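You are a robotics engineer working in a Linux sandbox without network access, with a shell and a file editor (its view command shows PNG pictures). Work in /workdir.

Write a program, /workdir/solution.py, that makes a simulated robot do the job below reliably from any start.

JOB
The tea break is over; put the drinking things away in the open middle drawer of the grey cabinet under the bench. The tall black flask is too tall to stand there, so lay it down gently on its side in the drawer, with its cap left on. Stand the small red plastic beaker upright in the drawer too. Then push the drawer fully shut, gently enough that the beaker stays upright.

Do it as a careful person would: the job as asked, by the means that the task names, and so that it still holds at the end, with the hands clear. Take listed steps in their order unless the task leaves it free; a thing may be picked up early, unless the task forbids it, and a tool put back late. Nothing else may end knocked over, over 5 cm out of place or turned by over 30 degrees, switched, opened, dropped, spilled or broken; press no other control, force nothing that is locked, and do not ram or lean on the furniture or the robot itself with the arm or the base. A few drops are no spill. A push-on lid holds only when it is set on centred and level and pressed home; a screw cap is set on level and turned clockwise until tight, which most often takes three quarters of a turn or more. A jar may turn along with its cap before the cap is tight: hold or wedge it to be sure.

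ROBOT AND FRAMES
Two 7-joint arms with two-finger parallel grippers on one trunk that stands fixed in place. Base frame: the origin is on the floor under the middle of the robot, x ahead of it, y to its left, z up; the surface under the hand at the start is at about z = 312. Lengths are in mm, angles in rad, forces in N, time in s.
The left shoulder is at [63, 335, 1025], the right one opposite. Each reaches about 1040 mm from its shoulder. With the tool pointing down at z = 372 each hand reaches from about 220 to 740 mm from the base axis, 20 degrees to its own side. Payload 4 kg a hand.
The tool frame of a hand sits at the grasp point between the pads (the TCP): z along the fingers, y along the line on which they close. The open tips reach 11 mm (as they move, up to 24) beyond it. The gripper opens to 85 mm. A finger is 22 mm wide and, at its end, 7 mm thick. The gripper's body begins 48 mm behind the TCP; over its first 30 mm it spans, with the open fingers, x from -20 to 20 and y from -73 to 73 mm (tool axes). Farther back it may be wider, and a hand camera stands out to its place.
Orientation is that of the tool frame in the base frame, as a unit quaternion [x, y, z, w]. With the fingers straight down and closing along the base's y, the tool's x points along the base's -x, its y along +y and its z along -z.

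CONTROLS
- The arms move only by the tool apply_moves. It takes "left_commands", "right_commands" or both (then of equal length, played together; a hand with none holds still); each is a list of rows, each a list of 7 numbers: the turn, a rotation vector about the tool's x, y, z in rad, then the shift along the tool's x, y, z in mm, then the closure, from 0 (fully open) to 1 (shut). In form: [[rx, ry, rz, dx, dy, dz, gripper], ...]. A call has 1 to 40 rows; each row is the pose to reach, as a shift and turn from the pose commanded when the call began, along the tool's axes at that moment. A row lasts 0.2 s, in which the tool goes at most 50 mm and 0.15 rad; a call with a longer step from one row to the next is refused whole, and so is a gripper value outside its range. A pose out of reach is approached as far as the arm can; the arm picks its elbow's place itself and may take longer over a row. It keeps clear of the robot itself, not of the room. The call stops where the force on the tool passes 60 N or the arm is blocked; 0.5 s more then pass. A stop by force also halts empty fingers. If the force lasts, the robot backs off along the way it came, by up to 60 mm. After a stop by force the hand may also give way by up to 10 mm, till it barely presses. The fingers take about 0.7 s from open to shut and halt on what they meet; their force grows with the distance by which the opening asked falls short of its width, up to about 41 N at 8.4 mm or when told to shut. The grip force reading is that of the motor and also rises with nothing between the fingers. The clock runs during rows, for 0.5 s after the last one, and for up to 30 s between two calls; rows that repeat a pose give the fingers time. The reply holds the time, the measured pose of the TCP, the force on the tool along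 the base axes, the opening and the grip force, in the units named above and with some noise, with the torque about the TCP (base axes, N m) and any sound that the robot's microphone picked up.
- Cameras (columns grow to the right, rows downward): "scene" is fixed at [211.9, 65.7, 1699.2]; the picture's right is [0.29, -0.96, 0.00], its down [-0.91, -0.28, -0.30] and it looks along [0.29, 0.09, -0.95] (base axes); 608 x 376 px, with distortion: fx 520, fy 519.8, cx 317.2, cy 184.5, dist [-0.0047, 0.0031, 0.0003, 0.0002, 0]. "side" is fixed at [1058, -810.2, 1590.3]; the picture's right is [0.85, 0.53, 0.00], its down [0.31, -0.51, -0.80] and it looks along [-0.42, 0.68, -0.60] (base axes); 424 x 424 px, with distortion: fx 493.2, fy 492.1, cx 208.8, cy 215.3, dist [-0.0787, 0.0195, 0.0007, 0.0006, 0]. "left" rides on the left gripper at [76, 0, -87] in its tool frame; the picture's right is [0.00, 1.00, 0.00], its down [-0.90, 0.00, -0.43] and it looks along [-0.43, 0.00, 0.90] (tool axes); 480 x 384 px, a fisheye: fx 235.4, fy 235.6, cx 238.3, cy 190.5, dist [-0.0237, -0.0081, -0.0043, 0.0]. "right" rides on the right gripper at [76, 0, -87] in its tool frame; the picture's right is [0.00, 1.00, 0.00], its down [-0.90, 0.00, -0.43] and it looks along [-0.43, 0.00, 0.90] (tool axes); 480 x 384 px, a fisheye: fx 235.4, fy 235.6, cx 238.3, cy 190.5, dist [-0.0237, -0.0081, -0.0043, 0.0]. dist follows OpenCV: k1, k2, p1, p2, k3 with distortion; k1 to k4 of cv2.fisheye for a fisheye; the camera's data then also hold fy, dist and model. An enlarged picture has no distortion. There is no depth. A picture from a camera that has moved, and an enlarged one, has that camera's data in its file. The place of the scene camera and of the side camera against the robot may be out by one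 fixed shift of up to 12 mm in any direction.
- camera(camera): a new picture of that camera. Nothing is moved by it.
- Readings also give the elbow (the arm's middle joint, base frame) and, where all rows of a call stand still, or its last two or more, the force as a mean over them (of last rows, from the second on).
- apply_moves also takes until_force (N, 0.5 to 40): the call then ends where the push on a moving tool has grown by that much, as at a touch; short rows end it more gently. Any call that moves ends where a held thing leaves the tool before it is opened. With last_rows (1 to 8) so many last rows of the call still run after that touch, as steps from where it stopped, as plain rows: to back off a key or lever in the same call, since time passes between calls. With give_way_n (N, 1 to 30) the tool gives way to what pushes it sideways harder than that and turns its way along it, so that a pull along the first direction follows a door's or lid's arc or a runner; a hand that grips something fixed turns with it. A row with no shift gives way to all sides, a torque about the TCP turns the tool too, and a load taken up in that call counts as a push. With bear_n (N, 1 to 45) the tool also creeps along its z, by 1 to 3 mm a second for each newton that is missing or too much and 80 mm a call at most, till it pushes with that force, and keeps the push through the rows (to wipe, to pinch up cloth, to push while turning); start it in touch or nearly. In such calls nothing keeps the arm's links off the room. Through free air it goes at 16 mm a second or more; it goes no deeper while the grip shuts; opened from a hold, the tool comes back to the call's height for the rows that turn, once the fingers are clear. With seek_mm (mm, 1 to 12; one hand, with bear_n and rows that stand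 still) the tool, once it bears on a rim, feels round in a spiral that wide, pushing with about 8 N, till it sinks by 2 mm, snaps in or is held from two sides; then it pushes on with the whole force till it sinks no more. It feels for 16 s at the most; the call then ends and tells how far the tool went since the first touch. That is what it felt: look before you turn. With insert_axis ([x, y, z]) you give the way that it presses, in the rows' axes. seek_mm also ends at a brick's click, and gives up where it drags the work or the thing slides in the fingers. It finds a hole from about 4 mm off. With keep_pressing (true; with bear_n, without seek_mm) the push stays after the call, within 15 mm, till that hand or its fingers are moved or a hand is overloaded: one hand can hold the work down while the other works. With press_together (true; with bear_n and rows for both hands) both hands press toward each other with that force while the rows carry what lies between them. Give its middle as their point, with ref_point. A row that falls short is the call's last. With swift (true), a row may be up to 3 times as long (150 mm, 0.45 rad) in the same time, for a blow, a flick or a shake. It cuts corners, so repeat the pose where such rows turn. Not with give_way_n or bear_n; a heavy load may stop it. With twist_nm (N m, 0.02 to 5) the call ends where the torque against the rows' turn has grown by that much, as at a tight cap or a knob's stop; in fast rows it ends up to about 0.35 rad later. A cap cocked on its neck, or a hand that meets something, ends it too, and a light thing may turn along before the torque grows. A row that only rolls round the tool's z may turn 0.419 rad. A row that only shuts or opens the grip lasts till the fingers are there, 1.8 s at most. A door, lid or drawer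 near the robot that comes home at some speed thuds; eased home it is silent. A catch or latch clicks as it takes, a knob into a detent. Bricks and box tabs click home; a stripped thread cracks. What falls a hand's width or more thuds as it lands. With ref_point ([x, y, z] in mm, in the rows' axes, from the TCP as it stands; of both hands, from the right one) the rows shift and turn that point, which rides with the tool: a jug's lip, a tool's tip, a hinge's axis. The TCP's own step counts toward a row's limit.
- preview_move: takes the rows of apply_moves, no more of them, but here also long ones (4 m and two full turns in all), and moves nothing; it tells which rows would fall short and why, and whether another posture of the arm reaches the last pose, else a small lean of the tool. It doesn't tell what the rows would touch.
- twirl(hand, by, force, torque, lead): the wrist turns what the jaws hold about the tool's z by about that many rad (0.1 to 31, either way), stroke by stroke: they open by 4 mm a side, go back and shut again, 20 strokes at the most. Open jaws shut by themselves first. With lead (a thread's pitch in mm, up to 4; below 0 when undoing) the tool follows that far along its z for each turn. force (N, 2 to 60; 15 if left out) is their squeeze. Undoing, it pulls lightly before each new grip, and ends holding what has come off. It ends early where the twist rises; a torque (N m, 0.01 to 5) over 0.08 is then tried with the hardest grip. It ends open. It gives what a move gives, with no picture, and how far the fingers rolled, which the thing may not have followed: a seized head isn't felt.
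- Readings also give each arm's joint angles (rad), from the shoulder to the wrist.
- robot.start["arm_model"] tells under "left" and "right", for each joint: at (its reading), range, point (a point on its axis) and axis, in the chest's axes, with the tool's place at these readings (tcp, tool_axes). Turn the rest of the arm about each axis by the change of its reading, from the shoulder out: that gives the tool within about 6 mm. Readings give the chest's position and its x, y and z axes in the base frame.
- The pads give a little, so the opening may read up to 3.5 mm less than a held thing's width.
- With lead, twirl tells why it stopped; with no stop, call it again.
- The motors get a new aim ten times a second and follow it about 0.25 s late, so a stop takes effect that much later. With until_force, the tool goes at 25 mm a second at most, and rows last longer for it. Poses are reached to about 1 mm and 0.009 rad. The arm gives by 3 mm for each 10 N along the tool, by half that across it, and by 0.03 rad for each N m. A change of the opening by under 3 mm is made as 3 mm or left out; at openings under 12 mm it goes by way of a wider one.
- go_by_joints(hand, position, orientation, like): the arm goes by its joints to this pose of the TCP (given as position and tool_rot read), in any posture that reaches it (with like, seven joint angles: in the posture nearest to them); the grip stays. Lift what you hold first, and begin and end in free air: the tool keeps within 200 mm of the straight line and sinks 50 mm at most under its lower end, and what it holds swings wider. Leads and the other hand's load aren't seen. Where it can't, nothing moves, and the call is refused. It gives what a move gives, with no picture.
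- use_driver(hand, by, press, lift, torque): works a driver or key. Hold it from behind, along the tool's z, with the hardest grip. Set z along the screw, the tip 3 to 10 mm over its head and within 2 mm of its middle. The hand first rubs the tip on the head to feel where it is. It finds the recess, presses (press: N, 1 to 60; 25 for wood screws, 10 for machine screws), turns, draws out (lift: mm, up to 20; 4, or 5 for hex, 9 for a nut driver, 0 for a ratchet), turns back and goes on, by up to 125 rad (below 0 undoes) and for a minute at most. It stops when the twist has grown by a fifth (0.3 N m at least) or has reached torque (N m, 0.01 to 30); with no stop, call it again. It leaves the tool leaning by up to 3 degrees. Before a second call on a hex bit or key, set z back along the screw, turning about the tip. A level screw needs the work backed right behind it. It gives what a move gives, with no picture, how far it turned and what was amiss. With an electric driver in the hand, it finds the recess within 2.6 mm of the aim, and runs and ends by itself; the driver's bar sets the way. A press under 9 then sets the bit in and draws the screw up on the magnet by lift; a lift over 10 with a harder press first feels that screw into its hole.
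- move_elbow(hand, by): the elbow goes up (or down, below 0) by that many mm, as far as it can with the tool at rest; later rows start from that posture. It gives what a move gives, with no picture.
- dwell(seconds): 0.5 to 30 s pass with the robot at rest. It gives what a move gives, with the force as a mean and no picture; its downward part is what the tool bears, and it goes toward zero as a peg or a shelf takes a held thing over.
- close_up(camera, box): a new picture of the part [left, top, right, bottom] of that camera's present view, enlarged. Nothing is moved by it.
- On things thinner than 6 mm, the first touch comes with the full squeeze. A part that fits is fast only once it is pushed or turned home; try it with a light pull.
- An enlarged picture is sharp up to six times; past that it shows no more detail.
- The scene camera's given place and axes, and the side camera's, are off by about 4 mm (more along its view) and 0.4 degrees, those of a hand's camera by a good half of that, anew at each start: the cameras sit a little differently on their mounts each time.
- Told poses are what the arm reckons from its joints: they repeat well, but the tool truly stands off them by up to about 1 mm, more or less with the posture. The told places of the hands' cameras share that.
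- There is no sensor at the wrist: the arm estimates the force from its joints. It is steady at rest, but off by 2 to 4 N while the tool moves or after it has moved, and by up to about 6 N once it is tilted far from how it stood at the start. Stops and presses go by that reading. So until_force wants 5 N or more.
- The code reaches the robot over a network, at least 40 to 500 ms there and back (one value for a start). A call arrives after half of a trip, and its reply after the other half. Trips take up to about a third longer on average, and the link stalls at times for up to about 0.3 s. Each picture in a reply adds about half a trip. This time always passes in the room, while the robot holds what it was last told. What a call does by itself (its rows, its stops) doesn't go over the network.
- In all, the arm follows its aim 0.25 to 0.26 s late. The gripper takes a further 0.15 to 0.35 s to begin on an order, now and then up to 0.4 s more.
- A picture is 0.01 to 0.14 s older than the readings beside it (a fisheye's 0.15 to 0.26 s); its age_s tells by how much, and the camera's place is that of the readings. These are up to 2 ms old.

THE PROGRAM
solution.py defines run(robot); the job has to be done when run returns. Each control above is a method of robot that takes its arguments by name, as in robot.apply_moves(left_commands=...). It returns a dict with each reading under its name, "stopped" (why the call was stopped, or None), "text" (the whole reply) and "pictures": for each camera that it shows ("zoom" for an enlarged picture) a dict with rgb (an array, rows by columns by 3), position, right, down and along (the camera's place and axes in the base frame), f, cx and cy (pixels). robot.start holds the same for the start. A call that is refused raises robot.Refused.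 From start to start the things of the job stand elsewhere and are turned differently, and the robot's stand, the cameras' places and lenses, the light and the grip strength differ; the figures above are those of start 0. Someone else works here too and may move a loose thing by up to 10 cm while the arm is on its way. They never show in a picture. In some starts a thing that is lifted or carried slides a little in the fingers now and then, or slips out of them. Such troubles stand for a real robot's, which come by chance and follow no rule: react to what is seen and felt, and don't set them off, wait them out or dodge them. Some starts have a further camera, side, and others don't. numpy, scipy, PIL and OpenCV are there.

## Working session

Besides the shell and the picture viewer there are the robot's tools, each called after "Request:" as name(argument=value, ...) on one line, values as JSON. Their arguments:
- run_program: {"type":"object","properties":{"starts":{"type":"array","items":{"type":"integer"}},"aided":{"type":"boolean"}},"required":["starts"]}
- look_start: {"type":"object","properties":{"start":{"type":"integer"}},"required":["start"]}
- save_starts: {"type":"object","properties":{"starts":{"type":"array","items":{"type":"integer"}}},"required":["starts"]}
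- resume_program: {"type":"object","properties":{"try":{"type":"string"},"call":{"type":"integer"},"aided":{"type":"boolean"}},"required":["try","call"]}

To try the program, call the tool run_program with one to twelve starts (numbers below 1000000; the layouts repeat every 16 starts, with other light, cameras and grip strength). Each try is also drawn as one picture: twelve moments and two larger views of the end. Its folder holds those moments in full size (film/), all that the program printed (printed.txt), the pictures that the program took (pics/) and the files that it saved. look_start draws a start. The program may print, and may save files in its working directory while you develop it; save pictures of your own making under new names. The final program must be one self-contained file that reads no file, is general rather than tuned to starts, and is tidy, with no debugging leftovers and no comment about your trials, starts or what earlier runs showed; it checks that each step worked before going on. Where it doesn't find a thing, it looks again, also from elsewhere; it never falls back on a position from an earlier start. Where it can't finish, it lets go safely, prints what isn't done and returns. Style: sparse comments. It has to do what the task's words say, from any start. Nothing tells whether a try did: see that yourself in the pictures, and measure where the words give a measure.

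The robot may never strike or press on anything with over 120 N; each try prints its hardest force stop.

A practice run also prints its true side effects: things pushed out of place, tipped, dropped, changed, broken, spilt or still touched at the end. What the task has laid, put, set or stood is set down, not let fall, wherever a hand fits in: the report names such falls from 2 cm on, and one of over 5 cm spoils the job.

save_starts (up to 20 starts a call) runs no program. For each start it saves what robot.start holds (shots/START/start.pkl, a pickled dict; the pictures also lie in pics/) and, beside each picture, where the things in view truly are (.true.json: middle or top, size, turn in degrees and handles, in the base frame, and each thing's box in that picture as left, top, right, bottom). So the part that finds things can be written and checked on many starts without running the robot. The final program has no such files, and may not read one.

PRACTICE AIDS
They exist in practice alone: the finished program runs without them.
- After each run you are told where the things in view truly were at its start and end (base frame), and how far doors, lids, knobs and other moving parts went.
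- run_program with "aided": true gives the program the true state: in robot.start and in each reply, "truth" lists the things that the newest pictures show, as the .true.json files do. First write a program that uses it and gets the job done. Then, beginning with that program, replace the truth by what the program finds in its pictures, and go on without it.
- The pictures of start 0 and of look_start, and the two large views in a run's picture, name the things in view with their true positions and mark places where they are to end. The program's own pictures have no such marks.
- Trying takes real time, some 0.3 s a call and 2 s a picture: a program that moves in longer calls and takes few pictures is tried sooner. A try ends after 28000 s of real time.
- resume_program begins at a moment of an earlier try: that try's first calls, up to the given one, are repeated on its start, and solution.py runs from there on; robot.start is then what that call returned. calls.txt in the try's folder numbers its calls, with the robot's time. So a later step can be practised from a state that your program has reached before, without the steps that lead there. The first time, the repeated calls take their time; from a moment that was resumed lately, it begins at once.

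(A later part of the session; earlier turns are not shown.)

Request:
run_program(starts=[124,125,126,127,139,143,20481,30738,41011,51236,61461,71686])

```text
start 124: the program ran to its end; ended at 311 s after 158 calls; force stops 0; side effects: none; picture: runs/029_start124/film.png
truly, at the start (base frame, mm): black flask middle [486.0, 350.0, 911.0], turned 82.0 degrees; middle grey cabinet drawer inside top [639.0, -97.0, 312.0], turned -45.0 degrees; red beaker middle [621.0, 199.0, 814.0], turned 54.0 degrees; middle grey cabinet drawer middle [593.0, -142.0, 348.0], slid to 400.0 (shut 0.0, open 455.0); flask cap middle [486.0, 349.0, 1035.0], turned 82.0 degrees; ribbed case lid middle [555.0, 652.0, 869.0], turned 45.0 degrees; ribbed case lid middle [656.0, 600.0, 844.0], turned 63.0 degrees; card case middle [555.0, 652.0, 866.0], turned 45.0 degrees
truly, at the end (base frame, mm): black flask middle [912.0, 89.0, 346.0], turned -44.0 degrees; red beaker middle [830.0, 211.0, 346.0], turned 17.0 degrees; middle grey cabinet drawer middle [876.0, 141.0, 348.0], slid to -0.0 (shut 0.0, open 455.0); top grey cabinet drawer middle [879.0, 144.0, 503.0], slid to 0.0 (shut 0.0, open 455.0); ribbed case lid middle [555.0, 652.0, 869.0], turned 45.0 degrees; card case middle [555.0, 652.0, 866.0], turned 45.0 degrees; ribbed case lid middle [553.0, 654.0, 844.0], turned 49.0 degrees; ribbed case lid middle [506.0, 743.0, 844.0], turned 37.0 degrees
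truly, parts that move: middle grey cabinet drawer slides from 0 (shut) to 455 (open) mm: 400 at the start, 0 to 400 on the way, -0 at the end; top grey cabinet drawer slides from 0 (shut) to 455 (open) mm: 0 at the start, 0 to 0 on the way, 0 at the end; bottom grey cabinet drawer slides from 0 (shut) to 455 (open) mm: 0 at the start, 0 to 0 on the way, 0 at the end
The flask and the beaker are in the drawer, and the drawer is shut.

start 125: the program ran to its end; ended at 356 s after 152 calls; force stops 0; side effects: none; picture: runs/029_start125/film.png
truly, at the start (base frame, mm): black flask middle [636.0, 327.0, 911.0], turned -56.0 degrees; middle grey cabinet drawer inside top [603.0, -61.0, 312.0], turned -45.0 degrees; red beaker middle [726.0, 96.0, 814.0], turned -132.0 degrees; middle grey cabinet drawer middle [558.0, -107.0, 348.0], slid to 400.0 (shut 0.0, open 455.0); ribbed case lid middle [519.0, 688.0, 869.0], turned 45.0 degrees; card case middle [519.0, 688.0, 866.0], turned 45.0 degrees; ribbed case lid middle [518.0, 690.0, 844.0], turned 49.0 degrees; ribbed case lid middle [470.0, 778.0, 844.0], turned 37.0 degrees; card case middle [518.0, 690.0, 841.0], turned 49.0 degrees; ribbed case lid middle [521.0, 691.0, 819.0], turned 45.0 degrees; ribbed case lid middle [333.0, 806.0, 791.0], turned -39.0 degrees; ribbed case lid middle [473.0, 778.0, 819.0], turned 39.0 degrees; card case middle [521.0, 691.0, 816.0], turned 45.0 degrees; ribbed case lid middle [521.0, 690.0, 794.0], turned 48.0 degrees; ribbed case lid middle [474.0, 780.0, 794.0], turned 38.0 degrees; card case middle [521.0, 690.0, 791.0], turned 48.0 degrees
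truly, at the end (base frame, mm): black flask middle [892.0, 120.0, 346.0], turned -45.0 degrees; red beaker middle [801.0, 254.0, 346.0], turned -88.0 degrees; middle grey cabinet drawer middle [840.0, 176.0, 348.0], slid to -0.0 (shut 0.0, open 455.0); top grey cabinet drawer middle [843.0, 179.0, 503.0], slid to 0.0 (shut 0.0, open 455.0); ribbed case lid middle [519.0, 688.0, 869.0], turned 45.0 degrees; card case middle [519.0, 688.0, 866.0], turned 45.0 degrees; ribbed case lid middle [518.0, 690.0, 844.0], turned 49.0 degrees; card case middle [518.0, 690.0, 841.0], turned 49.0 degrees; ribbed case lid middle [470.0, 778.0, 844.0], turned 37.0 degrees
truly, parts that move: middle grey cabinet drawer slides from 0 (shut) to 455 (open) mm: 400 at the start, 0 to 400 on the way, -0 at the end; top grey cabinet drawer slides from 0 (shut) to 455 (open) mm: 0 at the start, 0 to 0 on the way, 0 at the end; bottom grey cabinet drawer slides from 0 (shut) to 455 (open) mm: 0 at the start, 0 to 0 on the way, 0 at the end
The flask and the beaker are in the drawer, and the drawer is shut.

start 126: the program ran to its end; ended at 335 s after 163 calls; force stops 0; side effects: none; picture: runs/029_start126/film.png
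truly, at the start (base frame, mm): black flask middle [377.0, 367.0, 911.0], turned 148.0 degrees; middle grey cabinet drawer inside top [568.0, -26.0, 312.0], turned -45.0 degrees; red beaker middle [717.0, 293.0, 814.0], turned 62.0 degrees; middle grey cabinet drawer middle [522.0, -71.0, 348.0], slid to 400.0 (shut 0.0, open 455.0); flask cap middle [377.0, 367.0, 1035.0], turned 148.0 degrees; ribbed case lid middle [585.0, 671.0, 844.0], turned 63.0 degrees
truly, at the end (base frame, mm): black flask middle [846.0, 161.0, 346.0], turned 135.0 degrees; red beaker middle [725.0, 245.0, 346.0], turned -25.0 degrees; middle grey cabinet drawer middle [805.0, 212.0, 348.0], slid to -0.0 (shut 0.0, open 455.0); top grey cabinet drawer middle [808.0, 214.0, 503.0], slid to 0.0 (shut 0.0, open 455.0); ribbed case lid middle [484.0, 723.0, 869.0], turned 45.0 degrees; card case middle [484.0, 723.0, 866.0], turned 45.0 degrees; ribbed case lid middle [482.0, 725.0, 844.0], turned 49.0 degrees
truly, parts that move: middle grey cabinet drawer slides from 0 (shut) to 455 (open) mm: 400 at the start, 0 to 400 on the way, -0 at the end; top grey cabinet drawer slides from 0 (shut) to 455 (open) mm: 0 at the start, 0 to 0 on the way, 0 at the end; bottom grey cabinet drawer slides from 0 (shut) to 455 (open) mm: 0 at the start, 0 to 0 on the way, 0 at the end
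The flask and the beaker are in the drawer, and the drawer is shut.

start 127: the program ran to its end; ended at 360 s after 170 calls; force stops 0; side effects: none; picture: runs/029_start127/film.png
truly, at the start (base frame, mm): black flask middle [268.0, 587.0, 911.0], turned 83.0 degrees; middle grey cabinet drawer inside top [520.0, 433.0, 312.0], turned 0.0 degrees; red beaker middle [492.0, 671.0, 814.0], turned -47.0 degrees; middle grey cabinet drawer middle [520.0, 369.0, 348.0], slid to 400.0 (shut 0.0, open 455.0); flask cap middle [268.0, 587.0, 1035.0], turned 83.0 degrees
truly, at the end (base frame, mm): black flask middle [448.0, 763.0, 346.0], turned 1.0 degrees; red beaker middle [599.0, 735.0, 346.0], turned -105.0 degrees; middle grey cabinet drawer middle [520.0, 769.0, 348.0], slid to -0.0 (shut 0.0, open 455.0); top grey cabinet drawer middle [520.0, 773.0, 503.0], slid to 0.0 (shut 0.0, open 455.0)
truly, parts that move: middle grey cabinet drawer slides from 0 (shut) to 455 (open) mm: 400 at the start, 0 to 400 on the way, -0 at the end; top grey cabinet drawer slides from 0 (shut) to 455 (open) mm: 0 at the start, 0 to 0 on the way, 0 at the end; bottom grey cabinet drawer slides from 0 (shut) to 455 (open) mm: 0 at the start, 0 to 0 on the way, 0 at the end
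The flask and the beaker are in the drawer, and the drawer is shut.

start 139: the program ran to its end; ended at 353 s after 173 calls; force stops 0; side effects: none; picture: runs/029_start139/film.png
truly, at the start (base frame, mm): black flask middle [897.0, 1.0, 911.0], turned -29.0 degrees; middle grey cabinet drawer inside top [504.0, -179.0, 312.0], turned -135.0 degrees; red beaker middle [817.0, -154.0, 814.0], turned -83.0 degrees; middle grey cabinet drawer middle [459.0, -133.0, 348.0], slid to 400.0 (shut 0.0, open 455.0); ribbed case lid middle [593.0, -545.0, 831.0], turned -43.0 degrees; finished case crate middle [474.0, -587.0, 865.0], turned -135.0 degrees; card case middle [593.0, -545.0, 828.0], turned -43.0 degrees; ribbed case lid middle [594.0, -544.0, 806.0], turned -45.0 degrees; card case middle [594.0, -544.0, 803.0], turned -45.0 degrees; ribbed case lid middle [528.0, -611.0, 806.0], turned -42.0 degrees; card case middle [528.0, -611.0, 803.0], turned -42.0 degrees
truly, at the end (base frame, mm): black flask middle [684.0, -453.0, 346.0], turned -135.0 degrees; red beaker middle [860.0, -415.0, 346.0], turned -102.0 degrees; middle grey cabinet drawer middle [742.0, -416.0, 348.0], slid to -0.0 (shut 0.0, open 455.0); top grey cabinet drawer middle [744.0, -419.0, 503.0], slid to 0.0 (shut 0.0, open 455.0)
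truly, parts that move: middle grey cabinet drawer slides from 0 (shut) to 455 (open) mm: 400 at the start, 0 to 400 on the way, -0 at the end; top grey cabinet drawer slides from 0 (shut) to 455 (open) mm: 0 at the start, 0 to 0 on the way, 0 at the end; bottom grey cabinet drawer slides from 0 (shut) to 455 (open) mm: 0 at the start, 0 to 0 on the way, 0 at the end
The beaker needs another go: it slipped out of the fingers.
The flask and the beaker are in the drawer, and the drawer is shut.

start 143: the program ran to its end; ended at 290 s after 147 calls; force stops 0; side effects: none; picture: runs/029_start143/film.png
truly, at the start (base frame, mm): black flask middle [268.0, 587.0, 911.0], turned 83.0 degrees; middle grey cabinet drawer inside top [520.0, 433.0, 312.0], turned 0.0 degrees; red beaker middle [492.0, 671.0, 814.0], turned -47.0 degrees; middle grey cabinet drawer middle [520.0, 369.0, 348.0], slid to 400.0 (shut 0.0, open 455.0); flask cap middle [268.0, 587.0, 1035.0], turned 83.0 degrees; ribbed case lid middle [221.0, 933.0, 791.0], turned -3.0 degrees; ribbed case lid middle [39.0, 938.0, 844.0], turned 108.0 degrees; card case middle [39.0, 938.0, 841.0], turned 108.0 degrees; ribbed case lid middle [354.0, 922.0, 806.0], turned 99.0 degrees; ribbed case lid middle [37.0, 941.0, 819.0], turned 104.0 degrees; card case middle [37.0, 941.0, 816.0], turned 104.0 degrees; ribbed case lid middle [37.0, 942.0, 794.0], turned 108.0 degrees; ribbed case lid middle [-69.0, 904.0, 869.0], turned 90.0 degrees; card case middle [37.0, 942.0, 791.0], turned 108.0 degrees; card case middle [-69.0, 904.0, 866.0], turned 90.0 degrees; ribbed case lid middle [-71.0, 904.0, 844.0], turned 94.0 degrees
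truly, at the end (base frame, mm): black flask middle [456.0, 764.0, 346.0], turned 0.0 degrees; red beaker middle [599.0, 680.0, 346.0], turned -85.0 degrees; middle grey cabinet drawer middle [520.0, 769.0, 348.0], slid to -0.0 (shut 0.0, open 455.0); top grey cabinet drawer middle [520.0, 773.0, 503.0], slid to 0.0 (shut 0.0, open 455.0)
truly, parts that move: middle grey cabinet drawer slides from 0 (shut) to 455 (open) mm: 400 at the start, 0 to 400 on the way, -0 at the end; top grey cabinet drawer slides from 0 (shut) to 455 (open) mm: 0 at the start, 0 to 0 on the way, 0 at the end; bottom grey cabinet drawer slides from 0 (shut) to 455 (open) mm: 0 at the start, 0 to 0 on the way, 0 at the end
The flask and the beaker are in the drawer, and the drawer is shut.

start 20481: the program ran to its end; ended at 324 s after 159 calls; force stops 0; side effects: none; picture: runs/029_start20481/film.png
truly, at the start (base frame, mm): black flask middle [605.0, 166.0, 911.0], turned 78.0 degrees; middle grey cabinet drawer inside top [568.0, -26.0, 312.0], turned -45.0 degrees; red beaker middle [726.0, 314.0, 814.0], turned -155.0 degrees; middle grey cabinet drawer middle [522.0, -71.0, 348.0], slid to 400.0 (shut 0.0, open 455.0); flask cap middle [605.0, 166.0, 1035.0], turned 78.0 degrees
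truly, at the end (base frame, mm): black flask middle [853.0, 167.0, 346.0], turned -45.0 degrees; red beaker middle [764.0, 285.0, 346.0], turned -134.0 degrees; middle grey cabinet drawer middle [805.0, 212.0, 348.0], slid to -0.0 (shut 0.0, open 455.0); top grey cabinet drawer middle [808.0, 214.0, 503.0], slid to 0.0 (shut 0.0, open 455.0); ribbed case lid middle [484.0, 723.0, 869.0], turned 45.0 degrees; card case middle [484.0, 723.0, 866.0], turned 45.0 degrees; ribbed case lid middle [482.0, 725.0, 844.0], turned 49.0 degrees; card case middle [482.0, 725.0, 841.0], turned 49.0 degrees; ribbed case lid middle [435.0, 814.0, 844.0], turned 37.0 degrees; ribbed case lid middle [486.0, 726.0, 819.0], turned 45.0 degrees
truly, parts that move: middle grey cabinet drawer slides from 0 (shut) to 455 (open) mm: 400 at the start, 0 to 400 on the way, -0 at the end; top grey cabinet drawer slides from 0 (shut) to 455 (open) mm: 0 at the start, 0 to 0 on the way, 0 at the end; bottom grey cabinet drawer slides from 0 (shut) to 455 (open) mm: 0 at the start, 0 to 0 on the way, 0 at the end
The flask and the beaker are in the drawer, and the drawer is shut.

start 30738: the program ran to its end; ended at 342 s after 180 calls; force stops 0; side effects: none; picture: runs/029_start30738/film.png
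truly, at the start (base frame, mm): black flask middle [529.0, 307.0, 911.0], turned -123.0 degrees; middle grey cabinet drawer inside top [603.0, -61.0, 312.0], turned -45.0 degrees; red beaker middle [801.0, 210.0, 814.0], turned -89.0 degrees; middle grey cabinet drawer middle [558.0, -107.0, 348.0], slid to 400.0 (shut 0.0, open 455.0); flask cap middle [529.0, 307.0, 1035.0], turned -123.0 degrees
truly, at the end (base frame, mm): black flask middle [870.0, 118.0, 346.0], turned 135.0 degrees; red beaker middle [758.0, 208.0, 346.0], turned -162.0 degrees; middle grey cabinet drawer middle [840.0, 176.0, 348.0], slid to -0.0 (shut 0.0, open 455.0); top grey cabinet drawer middle [843.0, 179.0, 503.0], slid to 0.0 (shut 0.0, open 455.0); ribbed case lid middle [519.0, 688.0, 869.0], turned 45.0 degrees; card case middle [519.0, 688.0, 866.0], turned 45.0 degrees; ribbed case lid middle [518.0, 690.0, 844.0], turned 49.0 degrees; card case middle [518.0, 690.0, 841.0], turned 49.0 degrees; ribbed case lid middle [470.0, 778.0, 844.0], turned 37.0 degrees
truly, parts that move: middle grey cabinet drawer slides from 0 (shut) to 455 (open) mm: 400 at the start, 0 to 400 on the way, -0 at the end; top grey cabinet drawer slides from 0 (shut) to 455 (open) mm: 0 at the start, 0 to 0 on the way, 0 at the end; bottom grey cabinet drawer slides from 0 (shut) to 455 (open) mm: 0 at the start, 0 to 0 on the way, 0 at the end
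The flask needs another go: it slid in the fingers.
The flask and the beaker are in the drawer, and the drawer is shut.

start 41011: the program ran to its end; ended at 316 s after 160 calls; force stops 0; side effects: none; picture: runs/029_start41011/film.png
truly, at the start (base frame, mm): black flask middle [707.0, 235.0, 911.0], turned 13.0 degrees; middle grey cabinet drawer inside top [639.0, -26.0, 312.0], turned -45.0 degrees; red beaker middle [643.0, 401.0, 814.0], turned 145.0 degrees; middle grey cabinet drawer middle [593.0, -71.0, 348.0], slid to 400.0 (shut 0.0, open 455.0); flask cap middle [707.0, 235.0, 1035.0], turned 13.0 degrees
truly, at the end (base frame, mm): black flask middle [918.0, 143.0, 346.0], turned -45.0 degrees; red beaker middle [756.0, 205.0, 346.0], turned 91.0 degrees; middle grey cabinet drawer middle [876.0, 212.0, 348.0], slid to -0.0 (shut 0.0, open 455.0); top grey cabinet drawer middle [879.0, 214.0, 503.0], slid to 0.0 (shut 0.0, open 455.0); ribbed case lid middle [555.0, 723.0, 869.0], turned 45.0 degrees; card case middle [555.0, 723.0, 866.0], turned 45.0 degrees; ribbed case lid middle [553.0, 725.0, 844.0], turned 49.0 degrees; ribbed case lid middle [506.0, 814.0, 844.0], turned 37.0 degrees; card case middle [553.0, 725.0, 841.0], turned 49.0 degrees; ribbed case lid middle [556.0, 726.0, 819.0], turned 45.0 degrees; ribbed case lid middle [509.0, 813.0, 819.0], turned 39.0 degrees
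truly, parts that move: middle grey cabinet drawer slides from 0 (shut) to 455 (open) mm: 400 at the start, 0 to 400 on the way, -0 at the end; top grey cabinet drawer slides from 0 (shut) to 455 (open) mm: 0 at the start, 0 to 0 on the way, 0 at the end; bottom grey cabinet drawer slides from 0 (shut) to 455 (open) mm: 0 at the start, 0 to 0 on the way, 0 at the end
The flask needs another go: it slid in the fingers.
The flask and the beaker are in the drawer, and the drawer is shut.

start 51236: the program ran to its end; ended at 305 s after 163 calls; force stops 0; side effects: none; picture: runs/029_start51236/film.png
truly, at the start (base frame, mm): black flask middle [544.0, 248.0, 911.0], turned 6.0 degrees; middle grey cabinet drawer inside top [603.0, -61.0, 312.0], turned -45.0 degrees; red beaker middle [681.0, 213.0, 814.0], turned -132.0 degrees; middle grey cabinet drawer middle [558.0, -107.0, 348.0], slid to 400.0 (shut 0.0, open 455.0); flask cap middle [544.0, 248.0, 1035.0], turned 6.0 degrees
truly, at the end (base frame, mm): black flask middle [893.0, 118.0, 346.0], turned -45.0 degrees; red beaker middle [761.0, 210.0, 346.0], turned 156.0 degrees; middle grey cabinet drawer middle [840.0, 176.0, 348.0], slid to -0.0 (shut 0.0, open 455.0); top grey cabinet drawer middle [843.0, 179.0, 503.0], slid to 0.0 (shut 0.0, open 455.0); ribbed case lid middle [519.0, 688.0, 869.0], turned 45.0 degrees; card case middle [519.0, 688.0, 866.0], turned 45.0 degrees; ribbed case lid middle [518.0, 690.0, 844.0], turned 49.0 degrees; card case middle [518.0, 690.0, 841.0], turned 49.0 degrees; ribbed case lid middle [470.0, 778.0, 844.0], turned 37.0 degrees
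truly, parts that move: middle grey cabinet drawer slides from 0 (shut) to 455 (open) mm: 400 at the start, 0 to 400 on the way, -0 at the end; top grey cabinet drawer slides from 0 (shut) to 455 (open) mm: 0 at the start, 0 to 0 on the way, 0 at the end; bottom grey cabinet drawer slides from 0 (shut) to 455 (open) mm: 0 at the start, 0 to 0 on the way, 0 at the end
The beaker needs another go: it is not where it was.
The flask and the beaker are in the drawer, and the drawer is shut.

start 61461: the program ran to its end; ended at 312 s after 144 calls; force stops 0; side effects: none; picture: runs/029_start61461/film.png
truly, at the start (base frame, mm): black flask middle [633.0, 324.0, 911.0], turned 157.0 degrees; middle grey cabinet drawer inside top [674.0, -61.0, 312.0], turned -45.0 degrees; red beaker middle [682.0, 141.0, 814.0], turned 135.0 degrees; middle grey cabinet drawer middle [628.0, -107.0, 348.0], slid to 400.0 (shut 0.0, open 455.0); ribbed case lid middle [590.0, 688.0, 869.0], turned 45.0 degrees; ribbed case lid middle [404.0, 806.0, 791.0], turned -39.0 degrees; card case middle [590.0, 688.0, 866.0], turned 45.0 degrees; ribbed case lid middle [541.0, 778.0, 844.0], turned 37.0 degrees; ribbed case lid middle [588.0, 690.0, 844.0], turned 49.0 degrees; card case middle [541.0, 778.0, 841.0], turned 37.0 degrees; card case middle [588.0, 690.0, 841.0], turned 49.0 degrees; ribbed case lid middle [544.0, 778.0, 819.0], turned 39.0 degrees; ribbed case lid middle [592.0, 691.0, 819.0], turned 45.0 degrees; card case middle [544.0, 778.0, 816.0], turned 39.0 degrees; card case middle [592.0, 691.0, 816.0], turned 45.0 degrees; ribbed case lid middle [545.0, 780.0, 794.0], turned 38.0 degrees
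truly, at the end (base frame, mm): black flask middle [959.0, 122.0, 346.0], turned 135.0 degrees; red beaker middle [829.0, 208.0, 346.0], turned 134.0 degrees; middle grey cabinet drawer middle [911.0, 176.0, 348.0], slid to -0.0 (shut 0.0, open 455.0); top grey cabinet drawer middle [914.0, 179.0, 503.0], slid to 0.0 (shut 0.0, open 455.0); ribbed case lid middle [590.0, 688.0, 869.0], turned 45.0 degrees
truly, parts that move: middle grey cabinet drawer slides from 0 (shut) to 455 (open) mm: 400 at the start, 0 to 400 on the way, -0 at the end; top grey cabinet drawer slides from 0 (shut) to 455 (open) mm: 0 at the start, 0 to 0 on the way, 0 at the end; bottom grey cabinet drawer slides from 0 (shut) to 455 (open) mm: 0 at the start, 0 to 0 on the way, 0 at the end
The flask and the beaker are in the drawer, and the drawer is shut.

start 71686: the program ran to its end; ended at 379 s after 155 calls; force stops 0; side effects: none; picture: runs/029_start71686/film.png
truly, at the start (base frame, mm): black flask middle [455.0, 372.0, 911.0], turned -143.0 degrees; middle grey cabinet drawer inside top [639.0, -26.0, 312.0], turned -45.0 degrees; red beaker middle [693.0, 314.0, 814.0], turned 121.0 degrees; middle grey cabinet drawer middle [593.0, -72.0, 348.0], slid to 400.0 (shut 0.0, open 455.0); flask cap middle [455.0, 372.0, 1035.0], turned -143.0 degrees; ribbed case lid middle [656.0, 671.0, 844.0], turned 63.0 degrees; ribbed case lid middle [781.0, 539.0, 791.0], turned -48.0 degrees; card case middle [656.0, 671.0, 841.0], turned 63.0 degrees; ribbed case lid middle [555.0, 723.0, 869.0], turned 45.0 degrees; ribbed case lid middle [656.0, 674.0, 819.0], turned 59.0 degrees; card case middle [555.0, 723.0, 866.0], turned 45.0 degrees; card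 case middle [656.0, 674.0, 816.0], turned 59.0 degrees; ribbed case lid middle [553.0, 725.0, 844.0], turned 49.0 degrees; ribbed case lid middle [657.0, 675.0, 794.0], turned 63.0 degrees; ribbed case lid middle [867.0, 436.0, 806.0], turned 54.0 degrees; card case middle [553.0, 725.0, 841.0], turned 49.0 degrees
truly, at the end (base frame, mm): black flask middle [908.0, 153.0, 346.0], turned 135.0 degrees; red beaker middle [750.0, 201.0, 346.0], turned 69.0 degrees; middle grey cabinet drawer middle [876.0, 211.0, 348.0], slid to -0.0 (shut 0.0, open 455.0); top grey cabinet drawer middle [879.0, 214.0, 503.0], slid to 0.0 (shut 0.0, open 455.0)
truly, parts that move: middle grey cabinet drawer slides from 0 (shut) to 455 (open) mm: 400 at the start, 0 to 400 on the way, -0 at the end; top grey cabinet drawer slides from 0 (shut) to 455 (open) mm: 0 at the start, 0 to 0 on the way, 0 at the end; bottom grey cabinet drawer slides from 0 (shut) to 455 (open) mm: 0 at the start, 0 to 0 on the way, 0 at the end
The flask and the beaker are in the drawer, and the drawer is shut.
```

```bash
cd /workdir; ls runs/029_start124/pics | tail -12; cat > dev/lastpics.py <<'E'
import sys,glob,os,re,json
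import numpy as np
from PIL import Image,ImageDraw
dirs=sorted([d for p in sys.argv[2:] for d in glob.glob(f'runs/{p}_start*')],key=lambda d:(d[5:8],int(d.split('start')[1])))
W=200
out=Image.new('RGB',(W*8,W*((len(dirs)+3)//4)))
for i,d in enumerate(dirs):
    sc=sorted(glob.glob(d+'/pics/*_scene.*g'))[-1]
    zs=sorted(glob.glob(d+'/pics/*_zoom.*g'))[-1]
    im=Image.open(sc).convert('RGB')
    a=np.asarray(im).astype(float)
    red=a[...,0]-1.6*np.maximum(a[...,1],a[...,2])
    from scipy.ndimage import gaussian_filter
    y,x=np.unravel_index(gaussian_filter(red,3).argmax(),red.shape)
    c=im.crop((x-100,y-90,x+100,y+110)).resize((W,W))
    z=Image.open(zs).convert('RGB').resize((W,W))
    X,Y=(i%4)*2*W,(i//4)*W
    out.paste(c,(X,Y)); out.paste(z,(X+W,Y))
    ImageDraw.Draw(out).text((X+2,Y+2),d.split('start')[1],fill=(255,255,0))
out.save(sys.argv[1])
E
python dev/lastpics.py dev/last_028_029.png 028 029
```

```text
156_left.json
156_left.png
157_side.json
157_side.png
158_zoom.json
158_zoom.png
159_zoom.json
159_zoom.png
160_zoom.json
160_zoom.png
161_zoom.json
161_zoom.png
```

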